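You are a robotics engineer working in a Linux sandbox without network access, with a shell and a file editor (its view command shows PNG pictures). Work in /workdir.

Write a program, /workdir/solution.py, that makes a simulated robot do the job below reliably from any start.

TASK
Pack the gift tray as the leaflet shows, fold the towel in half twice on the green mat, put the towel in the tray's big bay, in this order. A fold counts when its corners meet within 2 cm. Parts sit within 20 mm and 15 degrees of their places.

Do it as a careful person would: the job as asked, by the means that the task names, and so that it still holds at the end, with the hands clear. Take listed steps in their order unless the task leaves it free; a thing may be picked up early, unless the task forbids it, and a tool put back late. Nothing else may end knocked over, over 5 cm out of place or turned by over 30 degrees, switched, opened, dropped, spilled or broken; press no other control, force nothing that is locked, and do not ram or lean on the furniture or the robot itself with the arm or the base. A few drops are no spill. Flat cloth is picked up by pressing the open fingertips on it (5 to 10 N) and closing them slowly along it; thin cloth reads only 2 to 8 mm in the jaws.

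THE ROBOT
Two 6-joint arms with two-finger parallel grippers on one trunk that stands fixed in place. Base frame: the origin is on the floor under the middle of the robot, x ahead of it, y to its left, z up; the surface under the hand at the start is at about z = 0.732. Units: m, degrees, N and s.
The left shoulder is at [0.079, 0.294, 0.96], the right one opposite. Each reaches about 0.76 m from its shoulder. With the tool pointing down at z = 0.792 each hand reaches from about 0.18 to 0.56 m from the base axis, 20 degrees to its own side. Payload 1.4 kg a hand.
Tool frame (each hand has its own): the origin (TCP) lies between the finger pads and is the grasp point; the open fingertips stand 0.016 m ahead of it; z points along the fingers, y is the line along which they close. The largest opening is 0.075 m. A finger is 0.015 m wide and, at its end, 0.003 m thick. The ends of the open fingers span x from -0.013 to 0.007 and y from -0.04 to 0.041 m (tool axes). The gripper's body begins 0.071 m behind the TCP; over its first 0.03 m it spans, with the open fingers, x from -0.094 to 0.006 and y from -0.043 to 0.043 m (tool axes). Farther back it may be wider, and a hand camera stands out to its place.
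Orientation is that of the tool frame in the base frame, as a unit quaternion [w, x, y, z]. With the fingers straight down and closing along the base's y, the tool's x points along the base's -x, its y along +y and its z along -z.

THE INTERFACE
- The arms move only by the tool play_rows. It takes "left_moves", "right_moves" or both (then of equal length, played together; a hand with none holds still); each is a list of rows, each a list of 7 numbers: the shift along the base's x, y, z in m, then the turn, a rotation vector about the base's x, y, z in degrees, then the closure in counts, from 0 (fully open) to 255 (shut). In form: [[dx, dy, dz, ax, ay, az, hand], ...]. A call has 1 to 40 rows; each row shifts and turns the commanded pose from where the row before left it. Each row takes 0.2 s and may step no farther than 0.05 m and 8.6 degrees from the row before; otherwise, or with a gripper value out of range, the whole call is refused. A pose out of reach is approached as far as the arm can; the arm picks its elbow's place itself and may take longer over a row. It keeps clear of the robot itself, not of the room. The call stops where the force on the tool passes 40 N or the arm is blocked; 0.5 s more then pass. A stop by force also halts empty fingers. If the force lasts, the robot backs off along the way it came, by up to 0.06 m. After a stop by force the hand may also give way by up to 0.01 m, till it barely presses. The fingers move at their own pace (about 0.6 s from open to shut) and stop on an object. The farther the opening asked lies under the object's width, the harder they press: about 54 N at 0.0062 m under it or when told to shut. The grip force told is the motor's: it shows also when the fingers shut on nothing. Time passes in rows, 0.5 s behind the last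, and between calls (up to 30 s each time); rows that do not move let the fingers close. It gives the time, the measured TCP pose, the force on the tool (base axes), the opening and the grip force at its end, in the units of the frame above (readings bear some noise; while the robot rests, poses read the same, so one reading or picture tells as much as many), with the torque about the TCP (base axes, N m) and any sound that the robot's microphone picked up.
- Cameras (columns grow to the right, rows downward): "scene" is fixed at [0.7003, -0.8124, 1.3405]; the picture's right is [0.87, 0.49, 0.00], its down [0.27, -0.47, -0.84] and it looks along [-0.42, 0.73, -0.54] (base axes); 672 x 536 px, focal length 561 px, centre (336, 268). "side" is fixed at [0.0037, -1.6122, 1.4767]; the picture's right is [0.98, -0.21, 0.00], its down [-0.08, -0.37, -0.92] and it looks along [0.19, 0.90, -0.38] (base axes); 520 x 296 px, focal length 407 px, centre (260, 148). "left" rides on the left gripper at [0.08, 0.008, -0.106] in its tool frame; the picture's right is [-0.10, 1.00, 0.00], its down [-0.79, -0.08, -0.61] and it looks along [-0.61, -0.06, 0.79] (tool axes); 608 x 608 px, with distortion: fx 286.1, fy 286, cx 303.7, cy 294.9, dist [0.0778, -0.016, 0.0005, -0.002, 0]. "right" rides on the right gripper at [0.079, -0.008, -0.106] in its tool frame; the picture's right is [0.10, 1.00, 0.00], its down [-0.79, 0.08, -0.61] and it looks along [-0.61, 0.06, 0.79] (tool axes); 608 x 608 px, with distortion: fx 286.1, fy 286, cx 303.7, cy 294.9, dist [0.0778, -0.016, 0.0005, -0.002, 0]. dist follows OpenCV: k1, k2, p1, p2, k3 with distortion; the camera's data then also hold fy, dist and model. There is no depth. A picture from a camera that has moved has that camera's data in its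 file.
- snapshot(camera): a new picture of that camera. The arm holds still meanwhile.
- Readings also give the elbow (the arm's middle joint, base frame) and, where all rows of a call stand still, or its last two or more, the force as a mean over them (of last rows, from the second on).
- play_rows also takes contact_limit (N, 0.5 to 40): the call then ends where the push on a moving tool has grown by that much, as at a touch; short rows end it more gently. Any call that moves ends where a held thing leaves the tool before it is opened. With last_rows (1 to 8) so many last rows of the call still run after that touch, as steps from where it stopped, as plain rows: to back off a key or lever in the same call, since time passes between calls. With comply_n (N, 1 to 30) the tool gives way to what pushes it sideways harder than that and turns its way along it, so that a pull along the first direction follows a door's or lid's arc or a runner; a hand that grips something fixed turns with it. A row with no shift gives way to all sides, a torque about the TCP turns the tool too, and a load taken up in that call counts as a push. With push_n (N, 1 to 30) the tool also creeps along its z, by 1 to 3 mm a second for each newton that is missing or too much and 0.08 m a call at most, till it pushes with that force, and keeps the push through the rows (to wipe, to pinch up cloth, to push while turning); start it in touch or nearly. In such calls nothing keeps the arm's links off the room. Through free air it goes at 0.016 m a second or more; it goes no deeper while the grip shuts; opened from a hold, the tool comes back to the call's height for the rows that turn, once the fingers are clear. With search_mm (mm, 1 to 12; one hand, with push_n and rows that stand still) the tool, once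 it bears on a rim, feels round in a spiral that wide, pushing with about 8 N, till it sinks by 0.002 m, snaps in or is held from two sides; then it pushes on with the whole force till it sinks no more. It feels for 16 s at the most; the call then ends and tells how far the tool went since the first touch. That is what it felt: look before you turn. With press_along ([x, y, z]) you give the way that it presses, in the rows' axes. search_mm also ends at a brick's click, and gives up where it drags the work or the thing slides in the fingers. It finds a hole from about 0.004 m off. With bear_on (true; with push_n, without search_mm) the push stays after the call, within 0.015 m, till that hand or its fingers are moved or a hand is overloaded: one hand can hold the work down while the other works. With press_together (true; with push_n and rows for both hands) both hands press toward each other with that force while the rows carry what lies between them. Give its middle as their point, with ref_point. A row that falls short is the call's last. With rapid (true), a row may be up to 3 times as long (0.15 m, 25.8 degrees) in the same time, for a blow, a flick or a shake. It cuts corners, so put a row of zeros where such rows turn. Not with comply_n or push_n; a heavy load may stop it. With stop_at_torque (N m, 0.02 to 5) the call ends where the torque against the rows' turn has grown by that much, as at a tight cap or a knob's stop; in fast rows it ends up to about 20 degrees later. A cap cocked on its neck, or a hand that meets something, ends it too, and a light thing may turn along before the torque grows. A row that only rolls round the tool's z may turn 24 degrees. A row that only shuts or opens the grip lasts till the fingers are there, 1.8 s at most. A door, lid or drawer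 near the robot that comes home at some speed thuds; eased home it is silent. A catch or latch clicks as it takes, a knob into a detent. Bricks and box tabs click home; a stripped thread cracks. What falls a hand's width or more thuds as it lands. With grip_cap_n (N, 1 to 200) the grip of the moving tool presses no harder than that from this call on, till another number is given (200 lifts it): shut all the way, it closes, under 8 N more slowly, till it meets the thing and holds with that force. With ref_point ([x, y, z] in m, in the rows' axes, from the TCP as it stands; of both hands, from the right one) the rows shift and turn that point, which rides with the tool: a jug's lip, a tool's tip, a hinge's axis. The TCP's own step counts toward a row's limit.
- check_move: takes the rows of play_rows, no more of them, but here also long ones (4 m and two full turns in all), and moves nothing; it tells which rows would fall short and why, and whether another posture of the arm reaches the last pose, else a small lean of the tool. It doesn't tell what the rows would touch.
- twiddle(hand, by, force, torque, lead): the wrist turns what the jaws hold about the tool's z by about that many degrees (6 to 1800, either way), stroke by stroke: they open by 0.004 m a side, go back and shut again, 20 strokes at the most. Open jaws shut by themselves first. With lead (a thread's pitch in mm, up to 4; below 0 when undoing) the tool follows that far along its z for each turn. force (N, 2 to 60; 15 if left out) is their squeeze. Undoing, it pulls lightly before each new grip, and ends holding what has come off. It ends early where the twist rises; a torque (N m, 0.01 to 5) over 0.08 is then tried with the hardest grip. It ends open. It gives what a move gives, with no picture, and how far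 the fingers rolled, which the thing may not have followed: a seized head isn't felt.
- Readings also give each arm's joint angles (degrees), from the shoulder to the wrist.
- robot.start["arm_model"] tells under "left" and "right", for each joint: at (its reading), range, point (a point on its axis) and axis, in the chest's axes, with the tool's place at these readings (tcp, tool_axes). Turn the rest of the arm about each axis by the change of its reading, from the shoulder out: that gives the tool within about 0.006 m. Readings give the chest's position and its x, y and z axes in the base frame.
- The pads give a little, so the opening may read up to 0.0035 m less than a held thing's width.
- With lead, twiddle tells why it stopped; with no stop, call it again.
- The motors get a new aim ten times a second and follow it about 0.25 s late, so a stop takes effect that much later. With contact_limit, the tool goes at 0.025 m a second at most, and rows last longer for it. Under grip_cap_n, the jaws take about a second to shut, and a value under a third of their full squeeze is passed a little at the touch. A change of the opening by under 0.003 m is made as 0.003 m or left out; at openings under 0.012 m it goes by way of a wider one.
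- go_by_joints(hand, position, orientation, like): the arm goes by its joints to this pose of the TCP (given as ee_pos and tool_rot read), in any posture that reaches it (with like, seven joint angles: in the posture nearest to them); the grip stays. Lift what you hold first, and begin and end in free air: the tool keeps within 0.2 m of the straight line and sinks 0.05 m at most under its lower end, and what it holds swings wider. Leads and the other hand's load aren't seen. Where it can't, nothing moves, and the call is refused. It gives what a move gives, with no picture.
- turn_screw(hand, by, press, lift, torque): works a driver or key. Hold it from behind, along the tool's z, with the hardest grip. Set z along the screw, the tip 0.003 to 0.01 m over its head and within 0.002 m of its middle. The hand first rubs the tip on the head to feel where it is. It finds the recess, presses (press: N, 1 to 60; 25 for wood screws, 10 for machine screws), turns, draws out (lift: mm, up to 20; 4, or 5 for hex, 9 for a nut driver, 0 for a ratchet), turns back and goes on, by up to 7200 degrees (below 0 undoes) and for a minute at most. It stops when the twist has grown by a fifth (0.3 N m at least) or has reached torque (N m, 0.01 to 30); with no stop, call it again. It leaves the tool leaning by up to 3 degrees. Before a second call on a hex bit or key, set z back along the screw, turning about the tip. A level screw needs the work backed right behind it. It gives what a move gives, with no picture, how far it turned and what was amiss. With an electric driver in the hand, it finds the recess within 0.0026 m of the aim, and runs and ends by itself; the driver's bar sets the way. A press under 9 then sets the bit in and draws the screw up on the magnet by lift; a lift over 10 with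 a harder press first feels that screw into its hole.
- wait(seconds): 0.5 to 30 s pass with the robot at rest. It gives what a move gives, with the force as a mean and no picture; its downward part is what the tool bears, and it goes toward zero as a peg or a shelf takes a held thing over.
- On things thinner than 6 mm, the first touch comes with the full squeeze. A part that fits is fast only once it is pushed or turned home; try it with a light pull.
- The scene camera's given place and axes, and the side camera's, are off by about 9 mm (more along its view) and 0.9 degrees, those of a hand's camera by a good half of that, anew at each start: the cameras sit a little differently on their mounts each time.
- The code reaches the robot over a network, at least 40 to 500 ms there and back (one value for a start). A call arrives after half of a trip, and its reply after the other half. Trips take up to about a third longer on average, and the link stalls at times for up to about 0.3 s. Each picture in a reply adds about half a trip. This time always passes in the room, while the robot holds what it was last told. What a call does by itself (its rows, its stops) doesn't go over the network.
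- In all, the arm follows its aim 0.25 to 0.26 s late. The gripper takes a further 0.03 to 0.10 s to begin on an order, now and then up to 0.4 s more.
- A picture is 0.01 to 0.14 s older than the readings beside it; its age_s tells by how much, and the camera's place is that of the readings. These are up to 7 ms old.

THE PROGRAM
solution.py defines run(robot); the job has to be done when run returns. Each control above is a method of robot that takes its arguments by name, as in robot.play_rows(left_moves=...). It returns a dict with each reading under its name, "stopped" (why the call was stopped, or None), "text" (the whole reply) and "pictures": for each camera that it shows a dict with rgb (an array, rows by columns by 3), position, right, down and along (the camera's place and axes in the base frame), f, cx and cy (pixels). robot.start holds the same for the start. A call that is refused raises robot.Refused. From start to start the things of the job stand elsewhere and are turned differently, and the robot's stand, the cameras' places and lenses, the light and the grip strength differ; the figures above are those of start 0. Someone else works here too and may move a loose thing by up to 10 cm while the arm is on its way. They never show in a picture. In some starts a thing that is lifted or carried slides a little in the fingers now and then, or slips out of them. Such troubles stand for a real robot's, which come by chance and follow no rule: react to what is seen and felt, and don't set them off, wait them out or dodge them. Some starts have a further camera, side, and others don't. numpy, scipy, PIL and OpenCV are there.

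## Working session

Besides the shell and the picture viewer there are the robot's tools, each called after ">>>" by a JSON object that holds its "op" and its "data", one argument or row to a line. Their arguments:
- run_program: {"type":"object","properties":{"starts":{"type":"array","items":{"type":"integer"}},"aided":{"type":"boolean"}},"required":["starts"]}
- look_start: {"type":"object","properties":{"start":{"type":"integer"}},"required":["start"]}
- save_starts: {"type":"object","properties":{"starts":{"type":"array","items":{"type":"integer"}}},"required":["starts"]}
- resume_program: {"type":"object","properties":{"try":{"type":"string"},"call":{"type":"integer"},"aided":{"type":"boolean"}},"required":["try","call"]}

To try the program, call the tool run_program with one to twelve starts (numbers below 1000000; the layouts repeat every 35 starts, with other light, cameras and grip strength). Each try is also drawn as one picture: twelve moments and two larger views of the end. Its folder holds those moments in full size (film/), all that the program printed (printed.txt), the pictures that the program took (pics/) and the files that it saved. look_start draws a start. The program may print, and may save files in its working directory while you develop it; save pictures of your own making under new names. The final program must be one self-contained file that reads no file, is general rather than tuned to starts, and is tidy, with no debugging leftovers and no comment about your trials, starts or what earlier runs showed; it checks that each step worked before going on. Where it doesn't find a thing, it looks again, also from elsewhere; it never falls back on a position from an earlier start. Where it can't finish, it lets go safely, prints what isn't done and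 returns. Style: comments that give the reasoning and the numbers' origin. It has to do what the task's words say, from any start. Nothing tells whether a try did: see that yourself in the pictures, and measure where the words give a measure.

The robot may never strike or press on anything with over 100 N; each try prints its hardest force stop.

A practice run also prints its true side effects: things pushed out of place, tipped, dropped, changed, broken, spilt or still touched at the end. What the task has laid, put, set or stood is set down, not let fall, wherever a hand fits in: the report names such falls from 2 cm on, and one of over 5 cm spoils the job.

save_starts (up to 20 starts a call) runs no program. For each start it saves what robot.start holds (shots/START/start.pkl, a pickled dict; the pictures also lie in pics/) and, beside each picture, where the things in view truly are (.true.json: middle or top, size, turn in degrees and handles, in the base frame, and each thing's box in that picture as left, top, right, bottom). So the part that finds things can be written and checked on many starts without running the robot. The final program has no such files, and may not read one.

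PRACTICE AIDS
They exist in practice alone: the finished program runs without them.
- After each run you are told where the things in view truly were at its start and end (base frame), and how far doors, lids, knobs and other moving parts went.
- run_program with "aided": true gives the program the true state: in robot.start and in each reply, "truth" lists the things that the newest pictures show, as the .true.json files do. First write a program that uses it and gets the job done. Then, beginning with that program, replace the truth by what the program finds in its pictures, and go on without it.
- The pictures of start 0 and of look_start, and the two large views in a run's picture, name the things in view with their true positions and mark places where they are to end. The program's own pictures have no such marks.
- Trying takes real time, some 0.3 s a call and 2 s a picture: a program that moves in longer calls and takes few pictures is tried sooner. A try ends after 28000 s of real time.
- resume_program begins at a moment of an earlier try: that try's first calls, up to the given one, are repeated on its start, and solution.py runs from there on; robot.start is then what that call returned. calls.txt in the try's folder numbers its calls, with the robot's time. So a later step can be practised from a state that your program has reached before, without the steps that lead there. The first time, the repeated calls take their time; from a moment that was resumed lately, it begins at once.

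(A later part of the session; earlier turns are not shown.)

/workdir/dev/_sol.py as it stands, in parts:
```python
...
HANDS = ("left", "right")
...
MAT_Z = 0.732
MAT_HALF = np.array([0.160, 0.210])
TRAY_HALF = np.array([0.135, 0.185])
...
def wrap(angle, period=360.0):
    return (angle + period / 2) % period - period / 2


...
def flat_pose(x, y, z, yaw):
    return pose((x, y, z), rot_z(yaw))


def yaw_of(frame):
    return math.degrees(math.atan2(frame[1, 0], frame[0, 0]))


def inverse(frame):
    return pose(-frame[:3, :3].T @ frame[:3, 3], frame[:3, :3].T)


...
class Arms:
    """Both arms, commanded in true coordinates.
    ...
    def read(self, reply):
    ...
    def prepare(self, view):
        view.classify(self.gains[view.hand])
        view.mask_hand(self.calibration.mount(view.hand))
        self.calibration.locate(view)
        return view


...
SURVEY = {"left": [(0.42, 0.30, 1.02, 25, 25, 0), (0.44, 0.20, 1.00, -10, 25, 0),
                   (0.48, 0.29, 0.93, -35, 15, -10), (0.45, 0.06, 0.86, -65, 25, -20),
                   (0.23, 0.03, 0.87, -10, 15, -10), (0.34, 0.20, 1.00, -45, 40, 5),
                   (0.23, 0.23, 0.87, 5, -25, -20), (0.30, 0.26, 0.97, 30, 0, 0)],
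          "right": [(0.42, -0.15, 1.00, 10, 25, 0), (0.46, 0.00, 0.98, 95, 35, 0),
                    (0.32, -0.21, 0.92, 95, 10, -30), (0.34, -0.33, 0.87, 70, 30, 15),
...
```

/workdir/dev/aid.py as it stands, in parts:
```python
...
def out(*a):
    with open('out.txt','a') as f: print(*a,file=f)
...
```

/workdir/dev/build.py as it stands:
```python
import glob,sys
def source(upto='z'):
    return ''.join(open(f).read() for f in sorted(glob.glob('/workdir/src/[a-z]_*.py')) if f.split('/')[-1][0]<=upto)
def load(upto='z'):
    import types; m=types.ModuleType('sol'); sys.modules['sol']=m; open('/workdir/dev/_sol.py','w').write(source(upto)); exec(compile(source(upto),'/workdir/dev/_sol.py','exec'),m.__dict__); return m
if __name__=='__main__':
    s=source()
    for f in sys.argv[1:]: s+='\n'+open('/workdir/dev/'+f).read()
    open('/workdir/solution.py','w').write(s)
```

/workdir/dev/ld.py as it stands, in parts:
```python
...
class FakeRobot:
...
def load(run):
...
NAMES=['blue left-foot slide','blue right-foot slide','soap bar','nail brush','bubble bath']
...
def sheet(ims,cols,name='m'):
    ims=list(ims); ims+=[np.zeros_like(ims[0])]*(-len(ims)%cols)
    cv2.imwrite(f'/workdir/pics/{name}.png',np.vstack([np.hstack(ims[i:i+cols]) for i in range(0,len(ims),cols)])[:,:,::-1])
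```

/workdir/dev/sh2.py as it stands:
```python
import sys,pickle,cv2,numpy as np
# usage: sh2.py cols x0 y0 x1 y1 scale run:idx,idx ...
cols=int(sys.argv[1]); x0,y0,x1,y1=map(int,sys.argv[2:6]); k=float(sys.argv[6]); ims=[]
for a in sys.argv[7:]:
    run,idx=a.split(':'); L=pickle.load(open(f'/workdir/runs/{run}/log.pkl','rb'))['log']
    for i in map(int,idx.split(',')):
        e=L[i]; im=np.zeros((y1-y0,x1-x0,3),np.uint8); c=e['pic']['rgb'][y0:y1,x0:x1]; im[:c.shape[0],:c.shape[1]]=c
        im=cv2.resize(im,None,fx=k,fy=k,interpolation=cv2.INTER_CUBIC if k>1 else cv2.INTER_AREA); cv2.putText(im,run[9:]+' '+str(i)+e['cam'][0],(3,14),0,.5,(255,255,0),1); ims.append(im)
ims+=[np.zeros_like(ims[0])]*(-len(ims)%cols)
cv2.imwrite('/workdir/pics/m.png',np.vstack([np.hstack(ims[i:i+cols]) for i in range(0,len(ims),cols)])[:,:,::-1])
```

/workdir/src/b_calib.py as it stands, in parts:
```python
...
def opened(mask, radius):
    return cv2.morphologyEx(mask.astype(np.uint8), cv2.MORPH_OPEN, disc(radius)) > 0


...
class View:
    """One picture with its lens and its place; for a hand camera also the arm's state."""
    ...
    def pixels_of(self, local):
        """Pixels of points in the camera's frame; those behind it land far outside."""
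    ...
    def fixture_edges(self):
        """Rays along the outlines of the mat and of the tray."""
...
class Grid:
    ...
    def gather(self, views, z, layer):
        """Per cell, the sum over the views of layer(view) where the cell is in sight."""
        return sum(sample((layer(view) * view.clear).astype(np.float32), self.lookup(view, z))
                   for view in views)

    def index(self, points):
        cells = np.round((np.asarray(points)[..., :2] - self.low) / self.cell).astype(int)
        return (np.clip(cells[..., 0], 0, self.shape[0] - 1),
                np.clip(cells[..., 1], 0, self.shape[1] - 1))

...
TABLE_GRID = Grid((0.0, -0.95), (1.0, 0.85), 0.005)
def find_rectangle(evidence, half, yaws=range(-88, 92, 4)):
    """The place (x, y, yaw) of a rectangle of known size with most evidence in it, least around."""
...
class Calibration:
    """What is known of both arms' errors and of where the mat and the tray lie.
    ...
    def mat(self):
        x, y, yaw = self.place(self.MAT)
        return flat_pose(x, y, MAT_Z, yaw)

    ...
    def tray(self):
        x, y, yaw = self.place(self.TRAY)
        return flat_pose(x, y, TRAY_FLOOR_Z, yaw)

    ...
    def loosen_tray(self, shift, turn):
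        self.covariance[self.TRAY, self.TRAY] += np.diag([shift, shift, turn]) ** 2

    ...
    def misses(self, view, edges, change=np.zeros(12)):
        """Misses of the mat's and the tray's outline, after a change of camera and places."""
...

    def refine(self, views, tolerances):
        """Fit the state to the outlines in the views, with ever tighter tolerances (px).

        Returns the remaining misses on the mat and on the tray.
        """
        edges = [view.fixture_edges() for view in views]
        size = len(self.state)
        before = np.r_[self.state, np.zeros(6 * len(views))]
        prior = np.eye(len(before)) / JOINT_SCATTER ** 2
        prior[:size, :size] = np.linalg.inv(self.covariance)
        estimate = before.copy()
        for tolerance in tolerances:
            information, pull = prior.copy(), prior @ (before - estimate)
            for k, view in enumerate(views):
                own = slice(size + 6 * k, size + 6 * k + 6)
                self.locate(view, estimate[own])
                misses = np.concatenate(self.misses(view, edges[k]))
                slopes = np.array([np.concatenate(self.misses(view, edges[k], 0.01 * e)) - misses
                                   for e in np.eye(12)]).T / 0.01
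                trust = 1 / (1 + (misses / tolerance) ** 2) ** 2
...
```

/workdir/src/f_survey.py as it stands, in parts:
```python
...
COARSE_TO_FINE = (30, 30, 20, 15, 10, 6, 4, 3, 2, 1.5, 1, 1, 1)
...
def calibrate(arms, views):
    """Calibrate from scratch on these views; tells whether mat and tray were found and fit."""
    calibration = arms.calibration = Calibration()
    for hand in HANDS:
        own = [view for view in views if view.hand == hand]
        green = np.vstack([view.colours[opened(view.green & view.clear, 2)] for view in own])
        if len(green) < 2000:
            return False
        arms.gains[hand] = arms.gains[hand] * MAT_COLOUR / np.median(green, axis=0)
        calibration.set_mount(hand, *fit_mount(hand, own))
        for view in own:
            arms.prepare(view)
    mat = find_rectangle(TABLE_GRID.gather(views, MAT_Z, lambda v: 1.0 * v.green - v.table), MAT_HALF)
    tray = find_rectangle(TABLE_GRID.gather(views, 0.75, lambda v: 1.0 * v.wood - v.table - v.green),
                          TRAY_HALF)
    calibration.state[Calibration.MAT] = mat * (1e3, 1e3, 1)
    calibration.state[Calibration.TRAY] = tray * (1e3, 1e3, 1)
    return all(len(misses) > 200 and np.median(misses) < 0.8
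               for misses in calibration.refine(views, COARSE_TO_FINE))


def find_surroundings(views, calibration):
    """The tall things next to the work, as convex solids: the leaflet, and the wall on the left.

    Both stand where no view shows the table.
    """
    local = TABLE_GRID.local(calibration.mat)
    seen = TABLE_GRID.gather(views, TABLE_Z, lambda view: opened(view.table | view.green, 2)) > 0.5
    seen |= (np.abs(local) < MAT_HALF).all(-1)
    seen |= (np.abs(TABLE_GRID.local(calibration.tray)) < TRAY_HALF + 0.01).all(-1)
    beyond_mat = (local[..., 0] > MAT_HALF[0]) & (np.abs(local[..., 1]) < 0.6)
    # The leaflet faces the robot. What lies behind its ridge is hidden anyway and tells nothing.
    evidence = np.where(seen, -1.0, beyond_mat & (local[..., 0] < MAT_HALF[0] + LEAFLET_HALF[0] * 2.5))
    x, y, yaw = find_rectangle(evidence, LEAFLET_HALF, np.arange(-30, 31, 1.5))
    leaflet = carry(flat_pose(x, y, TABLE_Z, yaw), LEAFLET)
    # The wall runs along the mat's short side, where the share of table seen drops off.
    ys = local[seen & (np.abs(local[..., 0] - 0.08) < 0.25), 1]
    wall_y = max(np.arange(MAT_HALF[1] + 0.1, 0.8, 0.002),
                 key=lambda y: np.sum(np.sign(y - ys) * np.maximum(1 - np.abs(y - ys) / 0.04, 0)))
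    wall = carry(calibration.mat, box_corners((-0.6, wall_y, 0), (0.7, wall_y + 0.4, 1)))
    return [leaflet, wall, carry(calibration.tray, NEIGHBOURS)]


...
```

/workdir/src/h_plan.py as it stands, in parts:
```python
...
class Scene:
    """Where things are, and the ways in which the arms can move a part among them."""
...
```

```bash
cd /workdir; cat > dev/ev.py <<'E'
import sys,re,glob
for f in sorted(glob.glob(f'/workdir/runs/{sys.argv[1]}_*/out.txt')):
    print(f.split('/')[-2]); n=''
    for l in open(f):
        if l[0]=='#': n=l.split()[0]
        m=re.match(r'(RECHECK|INHAND) ([a-z ]+) \[(.*?)\] (\S+)',l)
        if m:
            v=[float(x) for x in m[3].split()]; t=int(re.search(r"'tilt': (\d+)",l)[1])
            if max(map(abs,v))>6 or abs(float(m[4]))>4 or t>4: print('  ',n,m[1],m[2],v,m[4],'tilt',t)
        elif 'stopped' in l or l.startswith(('SEARCH','TROUBLE','Trace')): print('  ',l.strip()[:200])
E
python3 dev/ev.py 020 | cut -c1-190
```

```text
020_start1
   #143 RECHECK soap [8.3, 9.2, 0.0] 22.0 tilt 0
020_start11
020_start2
020_start4
   #159 INHAND soap [0.0, 9.7, 0.7] -0.2 tilt 1
   #166 INHAND soap [-0.0, 8.8, 0.2] -0.3 tilt 0
   #169 RECHECK soap [0.1, 9.1, 0.5] -0.3 tilt 0
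020_start5
020_start7
   #237 RECHECK brush [3.0, -1.8, -6.4] -0.6 tilt 0
   #251 INHAND bottle [-2.5, -2.8, 7.9] -0.0 tilt 0
   #278 t423.9 (592+6.6) 34  r [0.5174, -0.1005, 0.8479] [24 40 83 30 91  4] F [1.3, 0.3, 0.4] w 0.0 39.8 stopped in row 7 (right hand): the held thing left the tool; the commanded pose is n
   SEARCH bottle [ 0.5084 -0.1016  0.8417] {'centre': [0.499, -0.072, 0.773], 'size': [0.032, 0.032, 0.073], 'yaw': 30.0, 'tilt': 0, 'foot_top_z': [0.736, 0.81]}
020_start8
020_start9
   #186 RECHECK soap [0.3, 4.1, 0.0] -10.0 tilt 0
   #191 t333.1 (424+1.2) 6  l [0.6465, 0.4136, 0.7962] [ -3  78  28  53 133  59] F [13.9, -1.0, -2.2] w 0.0617 0.0 stopped in row 2 (left hand): the force on the tool passed its limit at 40 
   #193 t336.1 (427+1.4) 4  l [0.6352, 0.413, 0.7992] [ -3  77  27  57 134  59] F [3.1, -0.1, -2.5] w 0.0617 0.1 stopped in row 4 (left hand): the force on the tool passed its limit at 40 N 
   #200 t346.4 (439+0.9) 5  l [0.6556, 0.4133, 0.8088] [ -3  76  29  50 133  59] F [13.7, -0.2, -1.8] w 0.0617 0.1 stopped in row 2 (left hand): the force on the tool passed its limit at 40 
   #202 t349.6 (441+1.5) 4  l [0.6383, 0.412, 0.8037] [ -2  77  28  56 134  59] F [-0.9, -0.2, -3.2] w 0.0617 0.0 stopped in row 4 (left hand): the force on the tool passed its limit at 40 N
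   #223 INHAND soap [6.2, 0.3, 2.0] -0.5 tilt 1
   #229 INHAND soap [7.4, 0.3, 1.3] -1.2 tilt 0
   #232 RECHECK soap [7.4, 0.3, 1.3] -1.1 tilt 0
   TROUBLE the soap did not get to its place
```

```bash
cd /workdir; awk '/PLAN soap/{p=1} p' runs/020_start9/out.txt | head -62 | cut -c1-150 | grep -v snap; awk '/PLAN soap/{p=1} p' runs/020_start1/out.txt | head -24 | cut -c1-150 | grep -v snap
```

```text
PLAN soap left c17.5 tilt48 pin [ 0. -0. 14.] hd-12 w49 o69 goal [ 0.391 -0.013  0.736] -40 1.0s
#171 t301.8 (391+2.5) 8  r [0.2787, -0.4224, 0.9712] [-29   1 105  69  89  -4] F [-0.4, -0.2, -2.1] w 0.075 0.1  
#172 t305.4 (393+2.4) 14  l [0.6619, 0.4121, 0.8324] [ -3  71  35  45 132  56] F [-10.5, 0.7, -2.0] w 0.0697 0.1  
RECHECK soap [-0.1 -0.4  0. ] -0.0 {'centre': [0.67, 0.422, 0.743], 'size': [0.06, 0.042, 0.026], 'yaw': 80.0, 'tilt': 0, 'foot_top_z': [0.73, 0.756]}
#174 t307.9 (397+1.6) 6  l [0.6712, 0.4151, 0.7982] [ -3  76  32  42 133  57] F [-9.1, 0.8, -0.8] w 0.0697 0.1  
#175 t309.4 (399+1.0) 3  l [0.6694, 0.4153, 0.7929] [ -3  76  34  41 133  57] F [11.4, -0.2, -0.3] w 0.0697 0.1  
#176 t310.8 (400+1.1) 3  l [0.668, 0.4151, 0.7941] [ -3  75  35  41 133  57] F [6.1, -0.4, 0.4] w 0.0697 0.1  
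RECHECK soap [0. 0. 0.] 0.0 {'centre': [0.67, 0.422, 0.743], 'size': [0.06, 0.042, 0.026], 'yaw': 80.0, 'tilt': 0, 'foot_top_z': [0.73, 0.756]}
#178 t313.2 (402+1.9) 6  l [0.6692, 0.4154, 0.766] [ -3  78  36  37 133  57] F [4.2, -0.9, -0.2] w 0.0697 0.0  
#179 t314.6 (404+1.0) 3  l [0.6706, 0.4148, 0.7675] [ -3  78  36  37 133  57] F [-5.0, 0.4, 1.0] w 0.0697 0.0  
#180 t316.1 (405+1.6) 3  l [0.6709, 0.4143, 0.7654] [ -3  79  35  37 133  57] F [-11.0, 0.1, 3.1] w 0.0697 0.1  
#181 t317.7 (406+1.4) 3  l [0.6712, 0.4154, 0.7661] [ -3  79  34  38 133  57] F [4.9, -0.2, -0.5] w 0.0477 0.1  
#182 t319.6 (408+2.0) 2  l [0.671, 0.4156, 0.7662] [ -3  79  33  38 133  57] F [5.2, -0.2, 0.4] w 0.0418 58.8  
#183 t321.1 (410+1.3) 2  l [0.6704, 0.4155, 0.7659] [ -3  79  33  38 133  57] F [-5.7, 0.6, 1.1] w 0.0697 0.1  
#184 t323.5 (411+1.8) 8  l [0.6672, 0.4139, 0.8237] [ -3  74  30  47 133  57] F [-13.6, -0.1, 0.2] w 0.0697 0.1  
PLAN soap left c17.6 tilt48 pin [ 0. -0. 14.] hd-12 w49 o69 goal [ 0.391 -0.013  0.736] -40 0.8s
#185 t325.8 (414+2.1) 3  l [0.6645, 0.414, 0.8214] [ -3  76  27  50 133  57] F [14.1, -0.5, -2.0] w 0.0697 0.1  
RECHECK soap [0.3 4.1 0. ] -10.0 {'centre': [0.666, 0.423, 0.743], 'size': [0.06, 0.042, 0.026], 'yaw': 70.0, 'tilt': 0, 'foot_top_z': [0.73, 0.756]}
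#187 t327.4 (417+1.2) 2  l [0.665, 0.414, 0.8211] [ -3  76  28  49 133  57] F [12.8, 0.4, -1.3] w 0.0697 0.1  
#188 t328.9 (419+1.4) 3  l [0.6598, 0.4126, 0.8327] [ -3  74  28  51 133  57] F [-31.9, 1.9, -4.2] w 0.0697 0.0  
PLAN soap left c11.9 tilt48 pin [ 0.  0. 14.] hd0 w42 o62 goal [ 0.391 -0.013  0.736] -40 0.6s
#189 t331.5 (421+1.9) 3  l [0.6619, 0.4147, 0.8258] [ -3  76  26  51 133  59] F [-18.2, -0.6, -1.0] w 0.0617 0.1  
RECHECK soap [0. 0. 0.] -0.0 {'centre': [0.666, 0.423, 0.743], 'size': [0.06, 0.042, 0.026], 'yaw': 70.0, 'tilt': 0, 'foot_top_z': [0.73, 0.756]}
#191 t333.1 (424+1.2) 6  l [0.6465, 0.4136, 0.7962] [ -3  78  28  53 133  59] F [13.9, -1.0, -2.2] w 0.0617 0.0 stopped in row 2 (left hand): the forc
#192 t334.2 (426+1.1) 2  l [0.6467, 0.4134, 0.7944] [ -3  78  28  52 133  59] F [12.2, -1.0, -1.8] w 0.0617 0.1  
#193 t336.1 (427+1.4) 4  l [0.6352, 0.413, 0.7992] [ -3  77  27  57 134  59] F [3.1, -0.1, -2.5] w 0.0617 0.1 stopped in row 4 (left hand): the force 
PLAN soap left c11.9 tilt48 pin [ 0.  0. 14.] hd0 w42 o62 goal [ 0.391 -0.013  0.736] -40 0.6s
#194 t338.4 (429+2.1) 4  l [0.6674, 0.4125, 0.8372] [ -2  73  29  49 134  60] F [13.6, -0.6, -1.6] w 0.0617 0.1  
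RECHECK soap [0. 0. 0.] -0.0 {'centre': [0.666, 0.423, 0.743], 'size': [0.06, 0.042, 0.026], 'yaw': 70.0, 'tilt': 0, 'foot_top_z': [0.73, 0.756]}
#196 t341.1 (432+2.0) 7  l [0.6714, 0.4159, 0.8091] [ -3  76  32  44 133  59] F [-5.6, 0.1, 1.0] w 0.0617 0.1  
#197 t342.3 (434+0.9) 2  l [0.6713, 0.4159, 0.809] [ -3  76  31  44 133  59] F [-4.2, -1.0, 0.5] w 0.0617 0.0  
#198 t344.2 (435+1.5) 5  l [0.6618, 0.4143, 0.8203] [ -3  75  28  50 133  59] F [-23.8, -1.1, -1.9] w 0.0617 0.1  
PLAN soap left c11.9 tilt48 pin [ 0.  0. 14.] hd0 w42 o62 goal [ 0.391 -0.013  0.736] -40 0.6s
RECHECK soap [0. 0. 0.] -0.0 {'centre': [0.666, 0.423, 0.743], 'size': [0.06, 0.042, 0.026], 'yaw': 70.0, 'tilt': 0, 'foot_top_z': [0.73, 0.756]}
#200 t346.4 (439+0.9) 5  l [0.6556, 0.4133, 0.8088] [ -3  76  29  50 133  59] F [13.7, -0.2, -1.8] w 0.0617 0.1 stopped in row 2 (left hand): the forc
#201 t347.6 (440+1.0) 2  l [0.6533, 0.4125, 0.7989] [ -2  77  29  50 133  59] F [12.7, -0.6, -2.4] w 0.0617 0.0  
#202 t349.6 (441+1.5) 4  l [0.6383, 0.412, 0.8037] [ -2  77  28  56 134  59] F [-0.9, -0.2, -3.2] w 0.0617 0.0 stopped in row 4 (left hand): the force
PLAN soap left c11.9 tilt48 pin [ 0.  0. 14.] hd0 w42 o62 goal [ 0.391 -0.013  0.736] -40 0.6s
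#203 t351.8 (443+1.7) 4  l [0.6703, 0.4143, 0.8336] [ -3  75  26  49 133  59] F [0.0, -0.5, -1.8] w 0.0617 0.1  
RECHECK soap [-0.9 -0.3  0. ] -0.0 {'centre': [0.666, 0.422, 0.743], 'size': [0.06, 0.042, 0.026], 'yaw': 70.0, 'tilt': 0, 'foot_top_z': [0.73, 0.756]
#205 t354.3 (446+2.0) 6  l [0.6707, 0.4145, 0.8077] [ -3  75  33  43 133  59] F [9.4, 0.0, -0.2] w 0.0617 0.0  
#206 t355.5 (448+1.0) 2  l [0.6704, 0.4145, 0.8074] [ -3  75  33  43 133  59] F [10.0, -1.0, 0.2] w 0.0617 0.1  
#207 t357.5 (449+1.8) 6  l [0.6681, 0.4131, 0.8435] [ -2  74  26  51 133  59] F [-6.9, -0.6, -0.9] w 0.0617 0.0  
PLAN soap left c11.9 tilt48 pin [ 0.  0. 14.] hd0 w42 o62 goal [ 0.391 -0.013  0.736] -40 0.7s
#208 t360.1 (451+1.6) 3  l [0.6509, 0.4131, 0.8041] [ -3  75  32  49 133  59] F [9.7, 0.5, -0.7] w 0.0617 0.2  
RECHECK soap [0. 0. 0.] -0.0 {'centre': [0.666, 0.422, 0.743], 'size': [0.06, 0.042, 0.026], 'yaw': 70.0, 'tilt': 0, 'foot_top_z': [0.73, 0.756]}
#210 t362.4 (454+1.5) 5  l [0.6618, 0.414, 0.7966] [ -2  76  32  45 134  60] F [-6.5, 1.0, 1.0] w 0.0617 0.1  
#211 t363.9 (456+1.2) 3  l [0.6657, 0.4157, 0.7881] [ -3  77  32  43 134  59] F [-2.2, -1.4, 0.5] w 0.0617 0.1  
#212 t365.3 (457+1.6) 3  l [0.6665, 0.4146, 0.7977] [ -3  76  32  44 134  59] F [-5.2, 0.4, -0.8] w 0.0617 0.0  
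RECHECK soap [0. 0. 0.] -0.0 {'centre': [0.666, 0.422, 0.743], 'size': [0.06, 0.042, 0.026], 'yaw': 70.0, 'tilt': 0, 'foot_top_z': [0.73, 0.756]}
#214 t367.8 (460+1.8) 6  l [0.6652, 0.414, 0.767] [ -2  79  34  40 134  59] F [-10.8, 0.4, 0.5] w 0.0617 0.1  
#215 t369.2 (462+1.3) 3  l [0.6658, 0.415, 0.7618] [ -3  80  33  40 134  59] F [-6.1, 0.0, 0.5] w 0.0617 0.0  
#216 t370.6 (463+1.8) 3  l [0.6635, 0.4155, 0.7593] [ -3  80  34  40 134  59] F [6.7, -0.3, -1.0] w 0.0617 0.1  
PLAN soap left c26.0 tilt51 pin [-10.   0.  20.] hd24 w53 o73 goal [ 0.392 -0.067  0.736] -60 0.5s
#128 t242.2 (338+2.8) 9  r [0.2815, -0.4232, 0.9724] [-29   1 105  69  90  -4] F [1.1, -2.5, 0.9] w 0.0747 0.0  
#129 t246.2 (341+2.8) 15  l [0.6975, 0.0825, 0.8411] [ 16  72  35  25  75 -14] F [-16.3, 4.7, 0.3] w 0.0751 0.1  
RECHECK soap [-0.6 -0.5  0. ] 0.0 {'centre': [0.708, 0.071, 0.743], 'size': [0.06, 0.042, 0.026], 'yaw': -62.0, 'tilt': 0, 'foot_top_z': [0.73, 0.756]
#131 t249.3 (345+2.1) 8  l [0.6998, 0.0801, 0.7898] [ 16  77  36  18  75 -13] F [0.6, 0.3, 1.1] w 0.0751 0.0  
#132 t250.8 (347+1.3) 3  l [0.6993, 0.0797, 0.787] [ 16  77  36  18  75 -14] F [1.9, 0.4, 0.5] w 0.0751 0.1  
#133 t252.3 (348+1.0) 3  l [0.6965, 0.0806, 0.7816] [ 16  77  37  18  75 -14] F [3.9, -0.7, 0.2] w 0.0751 0.1  
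RECHECK soap [0. 0. 0.] -0.0 {'centre': [0.708, 0.071, 0.743], 'size': [0.06, 0.042, 0.026], 'yaw': -62.0, 'tilt': 0, 'foot_top_z': [0.73, 0.756]}
#135 t255.0 (351+1.7) 5  l [0.6989, 0.0786, 0.7657] [ 16  79  39  14  75 -14] F [12.9, -3.5, -1.6] w 0.0751 0.0  
#136 t256.5 (353+1.4) 3  l [0.6976, 0.0798, 0.755] [ 16  80  38  14  74 -13] F [-7.7, 1.8, 1.3] w 0.0751 0.0  
#137 t258.0 (354+1.3) 3  l [0.6983, 0.0802, 0.7573] [ 16  80  37  14  74 -13] F [-4.1, 1.8, 0.3] w 0.0751 0.0  
#138 t259.7 (356+1.3) 3  l [0.6964, 0.0803, 0.7532] [ 16  80  38  14  75 -13] F [-1.5, 1.0, -0.7] w 0.0511 0.0  
#139 t261.7 (357+2.5) 2  l [0.6967, 0.0804, 0.7543] [ 16  80  38  14  75 -13] F [4.3, -0.7, -0.3] w 0.0414 54.0  
#140 t263.6 (359+1.7) 2  l [0.6968, 0.0807, 0.7541] [ 16  80  38  14  75 -13] F [-1.2, 0.8, 0.3] w 0.0736 0.1  
#141 t266.1 (361+1.8) 8  l [0.6964, 0.0821, 0.8094] [ 16  74  36  22  75 -13] F [-1.9, 0.5, -1.4] w 0.0736 0.1  
PLAN soap left c25.9 tilt51 pin [-10.   0.  20.] hd24 w53 o73 goal [ 0.392 -0.067  0.736] -60 0.5s
#142 t268.2 (363+1.3) 3  l [0.7, 0.0808, 0.8412] [ 16  74  30  27  75 -13] F [-7.8, 1.6, -0.6] w 0.0736 0.0  
RECHECK soap [8.3 9.2 0. ] 22.0 {'centre': [0.72, 0.068, 0.743], 'size': [0.06, 0.042, 0.026], 'yaw': -40.0, 'tilt': 0, 'foot_top_z': [0.73, 0.756]}
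PLAN soap left c16.1 tilt51 pin [-20.   0.  20.] hd0 w42 o62 goal [ 0.392 -0.067  0.736] -60 0.5s
#144 t270.8 (367+1.5) 3  l [0.7002, 0.0797, 0.8426] [ 16  74  30  27  73 -15] F [-2.0, -0.3, 0.5] w 0.0614 0.0  
```

```bash
cd /workdir
cd dev; python3 - <<'E'
import pickle
for r in ['020_start7']:
    L=pickle.load(open(f'/workdir/runs/{r}/log.pkl','rb'))['log']
    print([(i,e['cam'][0],e.get('part','')[:2],e.get('kind','')[:1]) for i,e in enumerate(L) if i>14])
E
python3 sh2.py 6 0 0 608 480 0.45 020_start7:15,17,18,19,20,21,22,23,24,25,26,27,44,45,46,47,48,49,50,51,56,57,58,59,68,69,70,71,72,73
```

```text
[(15, 'l', 'le', 'r'), (16, 'l', 'le', 'r'), (17, 'l', 'le', 'h'), (18, 'l', 'le', 'h'), (19, 'l', 'le', 'h'), (20, 'l', 'le', 'r'), (21, 'r', 'le', 'r'), (22, 'r', 'le', 'r'), (23, 'r', 'le', 'h'), (24, 'r', 'le', 'h'), (25, 'r', 'le', 'h'), (26, 'r', 'le', 'r'), (27, 'l', 'ri', 'r'), (28, 'l', 'ri', 'r'), (29, 'l', 'ri', 'h'), (30, 'l', 'ri', 'h'), (31, 'l', 'ri', 'h'), (32, 'l', 'ri', 'r'), (33, 'r', 'ri', 'r'), (34, 'r', 'ri', 'r'), (35, 'r', 'ri', 'h'), (36, 'r', 'ri', 'h'), (37, 'r', 'ri', 'h'), (38, 'r', 'ri', 'r'), (39, 'l', 'so', 'r'), (40, 'l', 'so', 'r'), (41, 'l', 'so', 'h'), (42, 'l', 'so', 'h'), (43, 'l', 'so', 'h'), (44, 'l', 'so', 'r'), (45, 'r', 'so', 'r'), (46, 'r', 'so', 'r'), (47, 'r', 'so', 'h'), (48, 'r', 'so', 'h'), (49, 'r', 'so', 'h'), (50, 'r', 'so', 'r'), (51, 'l', 'br', 'r'), (52, 'l', 'br', 'r'), (53, 'l', 'br', 'h'), (54, 'l', 'br', 'h'), (55, 'l', 'br', 'h'), (56, 'l', 'br', 'r'), (57, 'r', 'br', 'r'), (58, 'r', 'br', 'r'), (59, 'r', 'br', 'h'), (60, 'r', 'br', 'h'), (61, 'r', 'br', 'h'), (62, 'r', 'br', 'r'), (63, 'l', 'bo', 'r'), (64, 'l', 'bo', 'r'), (65, 'l', 'bo', 'h'), (66, 'l', 'bo', 'h'), (67, 'l', 'bo', 'h'), (68, 'l', 'bo',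 'r'), (69, 'r', 'bo', 'r'), (70, 'r', 'bo', 'r'), (71, 'r', 'bo', 'h'), (72, 'r', 'bo', 'l'), (73, 's', '', ''), (74, 'r', 'bo', 'r'), (75, 'r', 'bo', 'r'), (76, 'r', 'bo', 'h'), (77, 'r', 'bo', 'h'), (78, 'r', 'bo', 'h'), (79, 'r', 'bo', 'r'), (80, 's', '', '')]
```

View /workdir/pics/m.png

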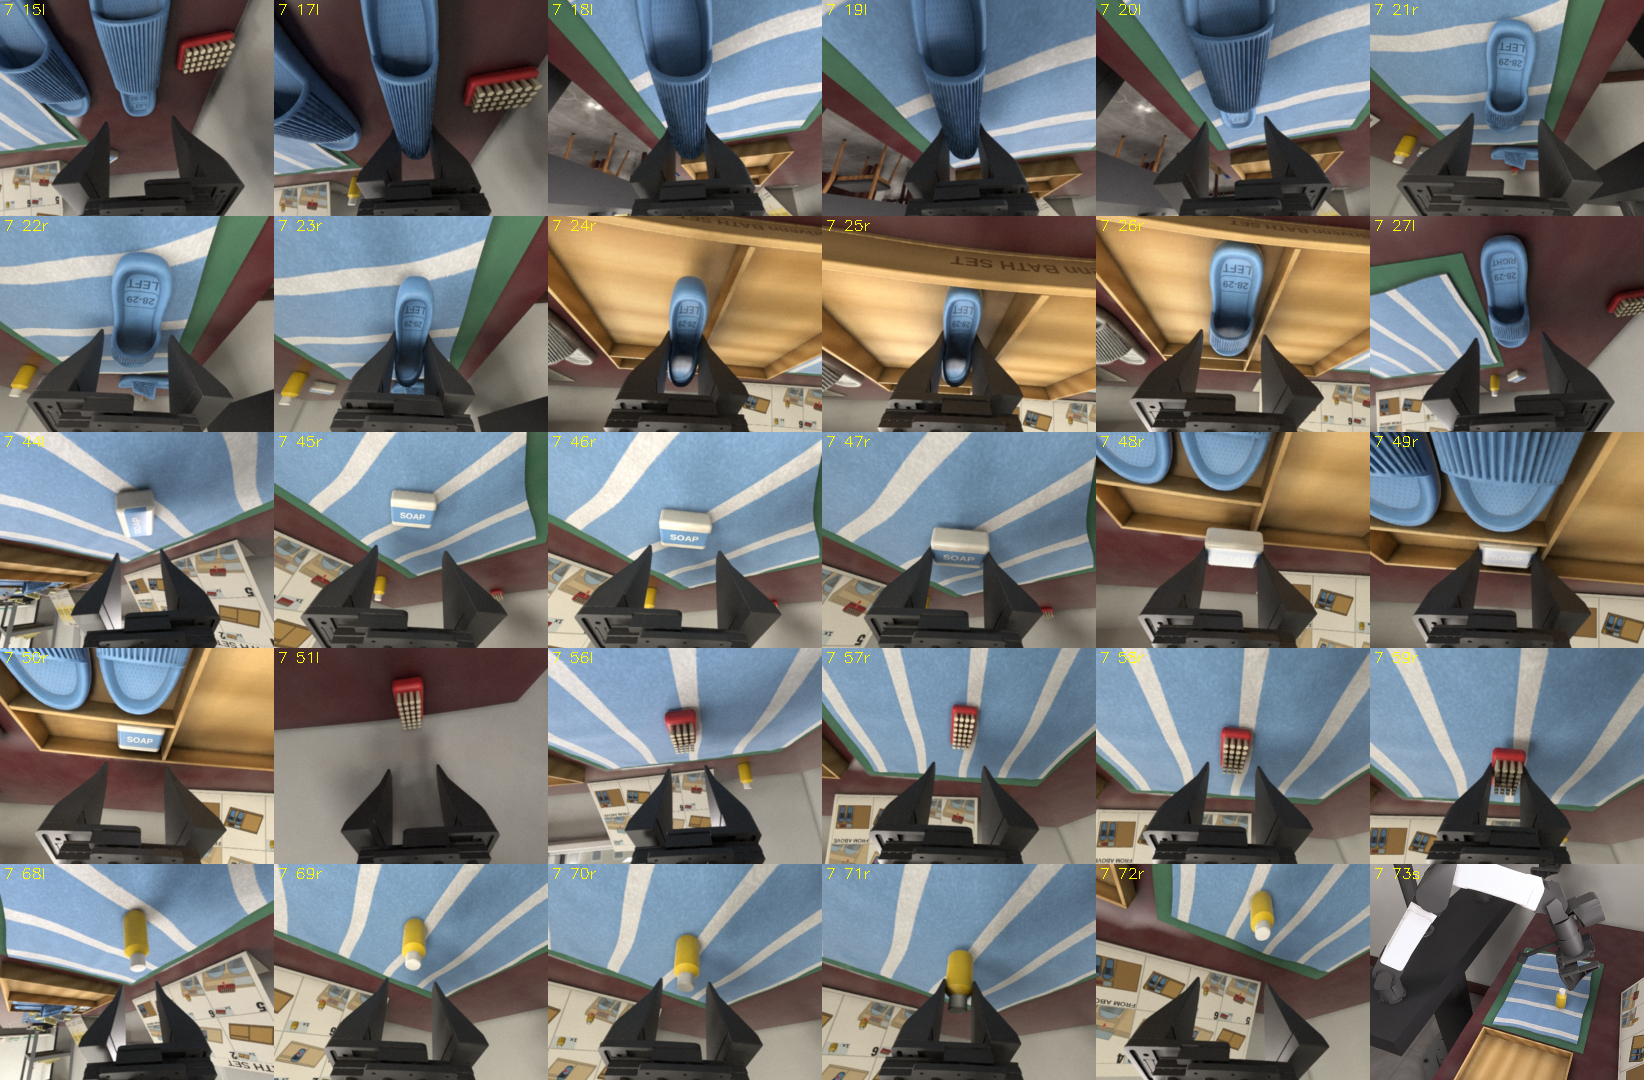

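```bash
mkdir -p /workdir/data; cd /workdir/dev; cat > mkdata.py <<'E'
from ld import *
import sys
PN=['left slide','right slide','soap','brush','bottle']
for run in sys.argv[1:]:
    d=pickle.load(open(f'/workdir/runs/{run}/log.pkl','rb')); arms=Arms(FakeRobot(d['log'][0]['read'])); L=d['log']
    mk=lambda e: arms.prepare(View(e['pic'],e['cam'],e['joints'],e['slack'],e['opening']))
    ns=sum(map(len,SURVEY.values())); V=[mk(e) for e in L[:ns]]; ok=calibrate(arms,V); c=arms.calibration; R=[]; sur=find_surroundings(V,c); T={}
    for e in L[:ns]: T.update({t['name']:t for t in e['truth']})
    m=T['green mat']
    for i,e in enumerate(L):
        if e['cam'] not in HANDS: continue
        if i<ns: v=V[i]
        else: v=mk(e); c.loosen_tray(1.0,.2); c.refine([v],(3,2,1,1))
        G=c.mat@inverse(flat_pose(*m['top'][:2],MAT_Z,wrap(m['yaw']+90,180))); T.update({t['name']:t for t in e['truth']})
        P={p:(G@flat_pose(*T[n]['centre'][:2],T[n]['foot_top_z'][0],T[n]['yaw']+(90 if 'slide' in n else 0)),T[n]['tilt'],T[n]['centre'][2]) for p,n in zip(PN,NAMES) if n in T}
        R.append(dict(i=i,pic=e['pic'],hand=e['cam'],joints=e['joints'],slack=e['slack'],opening=e['opening'],camera=v.camera,tool=v.tool,state=c.state.copy(),P=P,part=e.get('part'),kind=e.get('kind'),prior=e.get('prior'),G=G,towel=T.get('towel')))
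    pickle.dump(dict(R=R,gains=arms.gains,sur=sur,read=L[0]['read'],cov=c.covariance),open(f'/workdir/data/{run}.pkl','wb')); print(run,ok,len(R),flush=True)
E
cat > ds.py <<'E'
from ld import *
import glob
RUNS=sorted(f.split('/')[-1][:-4] for f in glob.glob('/workdir/data/*.pkl'))
class Run:
    def __init__(s,run):
        s.name=run; d=pickle.load(open(f'/workdir/data/{run}.pkl','rb')); s.R=d['R']; s.arms=Arms(FakeRobot(d['read'])); s.arms.gains=d['gains']; s.arms.calibration.covariance=d['cov']
        s.scene=Scene(s.arms); s.scene.surroundings=d['sur']; s.parts={p.name:p for p in s.scene.parts}
    def view(s,k):
        r=s.R[k]; s.arms.calibration.state=r['state'].copy(); v=s.arms.prepare(View(r['pic'],r['hand'],r['joints'],r['slack'],r['opening'])); v.camera,v.tool,v.r=r['camera'],r['tool'],r; return v
    def truth(s,k):
        for n,(F,_,_) in s.R[k]['P'].items(): s.parts[n].pose=F
E
(python3 mkdata.py 020_start{1,2,4,5} 018_start{10,18} 017_start12 & python3 mkdata.py 020_start{7,8,9,11} 018_start{24,0} 017_start21; wait) 2>&1 | tail -20; du -sh ../data
```

```text
020_start1 True 78
020_start7 True 79
020_start2 True 75
020_start8 True 75
020_start4 True 76
020_start9 False 98
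020_start5 True 77
020_start11 True 75
018_start10 True 74
018_start24 True 62
018_start18 True 74
018_start0 True 111
017_start12 True 36
017_start21 True 36
1.1G	../data
```

```bash
cd /workdir/dev; df -h /workdir | tail -1; python3 - <<'E'
from ld import *
for run,sl in(('020_start9',slice(0,15)),('020_start9',slice(15,30)),('020_start7',slice(0,15)),('020_start8',slice(0,15)),('020_start11',slice(0,15))):
    d=pickle.load(open(f'/workdir/runs/{run}/log.pkl','rb')); arms=Arms(FakeRobot(d['log'][0]['read'])); L=d['log']
    V=[arms.prepare(View(e['pic'],e['cam'],e['joints'],e['slack'],e['opening'])) for e in L[sl]]
    ok=calibrate(arms,V); c=arms.calibration
    print(run,ok,arms.gains,c.state[48:],c.state[18:24].round(1),c.state[42:48].round(1))
    M=[c.misses(v,v.fixture_edges()) for v in V]
    print([(len(a),round(np.median(abs(a)),1) if len(a) else 0) for a,b in M]); print([(len(b),round(np.median(abs(b)),1) if len(b) else 0) for a,b in M])
    if not ok:
        ims=[]
        for v in V:
            im=v.rgb.copy()
            for rays,col in zip(v.fixture_edges(),((255,0,255),(0,0,255))):
                for p in v.pixels_of(rays): cv2.circle(im,tuple(p.astype(int)),2,col,-1)
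            ims.append(cv2.resize(im[:440],None,fx=.55,fy=.55,interpolation=cv2.INTER_AREA))
        sheet(ims,5)
E
```

```text
/dev/vda        252G  7.0G   75G   9% /
020_start9 False {'left': array([1.2336, 1.2814, 1.3227]), 'right': array([1.118 , 1.1683, 1.1903])} [ 391.9111  -14.1855    0.2725  394.58   -516.1644    0.2591] [-0.2  0.3  0.2 -3.4 -3.7  0.7] [-0.1  0.7  0.1  0.9 -1.1 -6.9]
[(96, np.float64(0.1)), (150, np.float64(0.1)), (55, np.float64(0.1)), (158, np.float64(0.1)), (279, np.float64(0.1)), (154, np.float64(0.2)), (97, np.float64(0.2)), (136, np.float64(0.1)), (163, np.float64(0.1)), (157, np.float64(0.1)), (231, np.float64(0.1)), (56, np.float64(0.1)), (0, 0), (96, np.float64(0.1)), (196, np.float64(0.2))]
[(0, 0), (0, 0), (45, np.float64(44.4)), (29, np.float64(25.3)), (47, np.float64(61.3)), (74, np.float64(14.8)), (13, np.float64(49.6)), (0, 0), (90, np.float64(21.6)), (0, 0), (137, np.float64(101.4)), (171, np.float64(85.2)), (95, np.float64(19.3)), (215, np.float64(51.2)), (135, np.float64(56.3))]
020_start9 True {'left': array([1.2268, 1.2876, 1.3251]), 'right': array([1.1593, 1.2083, 1.2336])} [ 391.0753  -12.9066    0.396   393.9461 -438.6588    0.2922] [-0.   0.   0.4 -3.  -3.   0.6] [-0.2  0.7  0.   1.1 -1.2 -7.1]
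[(109, np.float64(0.1)), (152, np.float64(0.1)), (161, np.float64(0.1)), (160, np.float64(0.1)), (316, np.float64(0.2)), (148, np.float64(0.2)), (74, np.float64(0.2)), (134, np.float64(0.2)), (154, np.float64(0.1)), (158, np.float64(0.2)), (253, np.float64(0.2)), (66, np.float64(0.1)), (38, np.float64(0.2)), (72, np.float64(0.2)), (199, np.float64(0.2))]
[(0, 0), (45, np.float64(1.0)), (40, np.float64(0.5)), (25, np.float64(2.0)), (59, np.float64(0.5)), (46, np.float64(2.2)), (22, np.float64(0.6)), (0, 0), (99, np.float64(0.1)), (0, 0), (152, np.float64(0.1)), (175, np.float64(0.1)), (106, np.float64(0.1)), (202, np.float64(0.2)), (147, np.float64(0.5))]
020_start7 True {'left': array([0.9217, 0.9418, 0.9385]), 'right': array([0.9516, 0.9886, 1.0117])} [ 436.4712  -13.789    -0.064   436.8918 -439.3728   -0.0667] [-0.1 -0.2  0.5  5.4 -1.9 -8.5] [ 0.1  0.4  0.2 -1.3 -0.1 -7.5]
[(100, np.float64(0.1)), (137, np.float64(0.2)), (137, np.float64(0.1)), (123, np.float64(0.1)), (214, np.float64(0.1)), (129, np.float64(0.3)), (94, np.float64(0.2)), (174, np.float64(0.2)), (174, np.float64(0.2)), (171, np.float64(0.2)), (202, np.float64(0.1)), (77, np.float64(0.4)), (1, np.float64(0.8)), (107, np.float64(0.2)), (190, np.float64(0.2))]
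[(0, 0), (0, 0), (65, np.float64(4.4)), (28, np.float64(5.2)), (55, np.float64(1.2)), (80, np.float64(2.7)), (0, 0), (0, 0), (70, np.float64(0.2)), (0, 0), (146, np.float64(0.1)), (153, np.float64(0.1)), (202, np.float64(0.1)), (191, np.float64(0.2)), (44, np.float64(0.3))]
020_start8 True {'left': array([0.9128, 0.92  , 0.924 ]), 'right': array([0.9285, 0.9015, 0.8745])} [ 340.8181  -64.5278    0.0665  341.4892 -490.3459    0.063 ] [ 0.3  0.1  0.2 -0.1  1.5  0.3] [-0.4 -0.   0.1 -8.1 -0.6  3.2]
[(42, np.float64(0.1)), (83, np.float64(0.2)), (73, np.float64(0.2)), (113, np.float64(0.2)), (192, np.float64(0.2)), (71, np.float64(0.2)), (101, np.float64(0.1)), (144, np.float64(0.1)), (132, np.float64(0.1)), (150, np.float64(0.1)), (233, np.float64(0.1)), (89, np.float64(0.1)), (0, 0), (95, np.float64(0.1)), (136, np.float64(0.2))]
[(0, 0), (0, 0), (20, np.float64(1.4)), (18, np.float64(3.2)), (88, np.float64(1.6)), (66, np.float64(2.1)), (0, 0), (0, 0), (0, 0), (0, 0), (0, 0), (192, np.float64(0.1)), (95, np.float64(0.1)), (149, np.float64(0.3)), (124, np.float64(0.2))]
020_start11 True {'left': array([1.0084, 1.0067, 1.0132]), 'right': array([1.0174, 1.0294, 1.0402])} [ 339.0918   34.3936    0.0581  339.8047 -391.2687    0.0518] [ 0.5 -0.2 -0.4 -8.5  0.3  3.2] [-0.2  0.3 -0.4  4.6 -6.4 -3.4]
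[(92, np.float64(0.1)), (141, np.float64(0.1)), (129, np.float64(0.1)), (204, np.float64(0.2)), (154, np.float64(0.2)), (142, np.float64(0.1)), (186, np.float64(0.1)), (153, np.float64(0.1)), (144, np.float64(0.1)), (136, np.float64(0.1)), (196, np.float64(0.1)), (28, np.float64(0.1)), (27, np.float64(0.1)), (47, np.float64(0.1)), (180, np.float64(0.2))]
[(0, 0), (0, 0), (62, np.float64(1.6)), (80, np.float64(2.8)), (89, np.float64(0.9)), (85, np.float64(3.1)), (75, np.float64(5.8)), (0, 0), (116, np.float64(0.1)), (0, 0), (162, np.float64(0.1)), (127, np.float64(0.2)), (102, np.float64(0.2)), (202, np.float64(0.1)), (152, np.float64(0.1))]
```

View /workdir/pics/m.png

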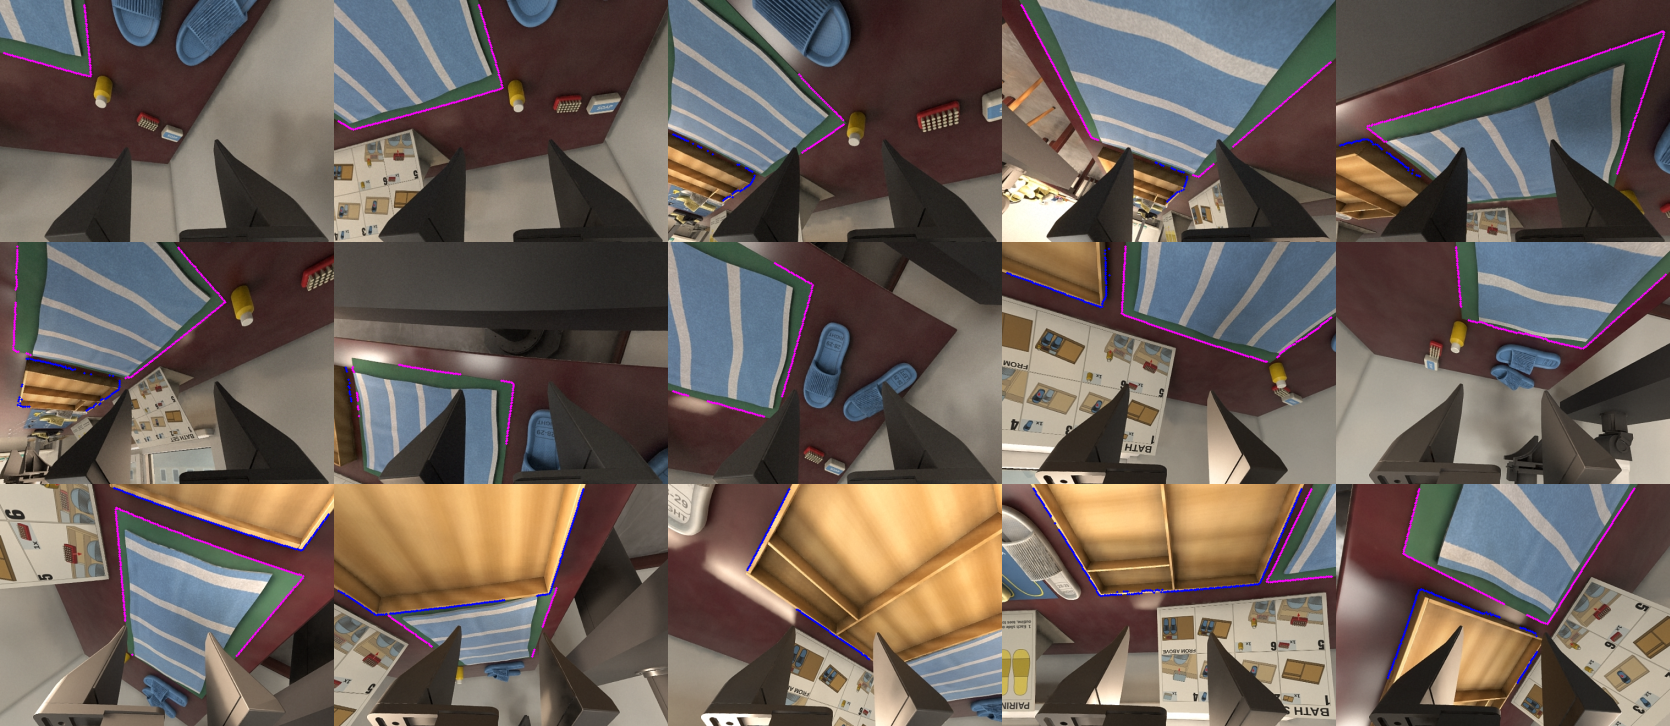

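```bash
cd /workdir; python3 - <<'E'
s=open('src/f_survey.py').read()
a=s.index('    mat = find_rectangle'); b=s.index('def find_surroundings')
s=s[:a]+'''    mat = find_rectangle(TABLE_GRID.gather(views, MAT_Z, lambda v: 1.0 * v.green - v.table), MAT_HALF)
    calibration.state[Calibration.MAT] = mat * (1e3, 1e3, 1)
    # The mat alone settles the arms well enough to look for the tray; then both count.
    rough = copy.deepcopy(calibration)
    rough.refine(views, COARSE_TO_FINE, with_tray=False)
    calibration.state[Calibration.TRAY] = rough_tray(views)
    return all(map(fits_well, calibration.refine(views, COARSE_TO_FINE[4:], start=np.r_[
        rough.state[:Calibration.TRAY.start], calibration.state[Calibration.TRAY]])))


def rough_tray(views):
    """The tray is where wood is seen and no view shows the table or the mat."""
    evidence = TABLE_GRID.gather(views, 0.75, lambda v: 1.0 * v.wood - 5 * opened(v.table | v.green, 2))
    return find_rectangle(evidence, TRAY_HALF) * (1e3, 1e3, 1)


def fits_well(misses):
    return len(misses) > 200 and np.median(misses) < 0.8


'''+s[b:]
s=s.replace('''    rough = copy.deepcopy(calibration)
    rough.refine(views, COARSE_TO_FINE, with_tray=False)
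    calibration.state[Calibration.TRAY] = rough_tray(views)
    return all(map(fits_well, calibration.refine(views, COARSE_TO_FINE[4:], start=np.r_[
        rough.state[:Calibration.TRAY.start], calibration.state[Calibration.TRAY]])))
''','''    typical, spread = calibration.state.copy(), calibration.covariance.copy()
    calibration.refine(views, COARSE_TO_FINE, with_tray=False)
    typical[Calibration.TRAY] = calibration.state[Calibration.TRAY] = rough_tray(views)
    calibration.covariance = spread
    return all(map(fits_well, calibration.refine(views, COARSE_TO_FINE[3:], expected=typical)))
''')
open('src/f_survey.py','w').write(s)
s=open('src/b_calib.py').read()
s=s.replace('''    def refine(self, views, tolerances):
        """Fit the state to the outlines in the views, with ever tighter tolerances (px).

        Returns the remaining misses on the mat and on the tray.
        """
        edges = [view.fixture_edges() for view in views]
        size = len(self.state)
        before = np.r_[self.state, np.zeros(6 * len(views))]
''','''    def refine(self, views, tolerances, with_tray=True, expected=None):
        """Fit the state to the outlines in the views, with ever tighter tolerances (px).

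        The state is expected to be as it is, unless told otherwise. Returns the remaining misses
        on the mat and on the tray.
        """
        edges = [(mat, tray if with_tray else tray[:0]) for mat, tray in map(View.fixture_edges, views)]
        size = len(self.state)
        estimate = np.r_[self.state, np.zeros(6 * len(views))]
        before = estimate if expected is None else np.r_[expected, estimate[size:]]
''').replace("        estimate = before.copy()\n","")
open('src/b_calib.py','w').write(s)
E
cd dev; cat > t_cal2.py <<'E'
from ld import *
import sys
for run in sys.argv[1:]:
    d=pickle.load(open(f'/workdir/runs/{run}/log.pkl','rb')); arms=Arms(FakeRobot(d['log'][0]['read'])); L=d['log']
    V=[arms.prepare(View(e['pic'],e['cam'],e['joints'],e['slack'],e['opening'])) for e in L[:15]]; t=time.time()
    ok=calibrate(arms,V); c=arms.calibration; F=inverse(c.mat)@c.tray
    print(run,ok,(F[:2,3]*1e3).round(1),round(yaw_of(F),2),(rough_tray(V)-c.state[51:]).round(),round(time.time()-t,1),flush=True)
E
(python3 t_cal2.py 020_start{1,2,4,5} 018_start{10,18} 017_start12 & python3 t_cal2.py 020_start{7,8,9,11} 018_start{24,0} 017_start21; wait) 2>&1 | tail -20; sed -i 's/^    ns=sum.*V=\[mk(e) for e in L\[:ns\]\]/&/' mkdata.py; python3 mkdata.py 020_start9
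```

```text
020_start1 True [   0.3 -425.8] -0.07 [0. 9. 0.] 3.1
020_start7 True [   0.9 -425.6] -0.0 [4. 5. 0.] 3.2
020_start2 True [  -0.  -425.6] -0.06 [8. 2. 0.] 3.2
020_start8 True [   0.2 -425.8] -0.0 [ 5. 11.  0.] 3.0
020_start4 True [   0.8 -425.8] -0.02 [10.  6.  1.] 3.0
020_start9 True [  -0.1 -425.7] -0.1 [10.  3. -0.] 3.2
020_start5 True [   1.1 -425.6] -0.02 [-1.  2.  0.] 3.1
020_start11 True [   0.3 -425.7] -0.01 [ 6.  6. -0.] 3.2
018_start10 True [  -0.1 -425.6] -0.07 [8. 7. 0.] 3.1
018_start24 True [   0.  -426.1] -0.06 [0. 6. 0.] 3.1
018_start18 True [   0.6 -425.9] -0.08 [ 5.  8. -0.] 3.0
018_start0 True [   0.3 -425.8] 0.02 [6. 7. 1.] 3.0
017_start12 True [   0.7 -426.1] -0.04 [ 3.  6. -0.] 3.1
017_start21 True [   0.5 -425.6] -0.12 [ 0.  3. -0.] 3.1
020_start9 True 98
```

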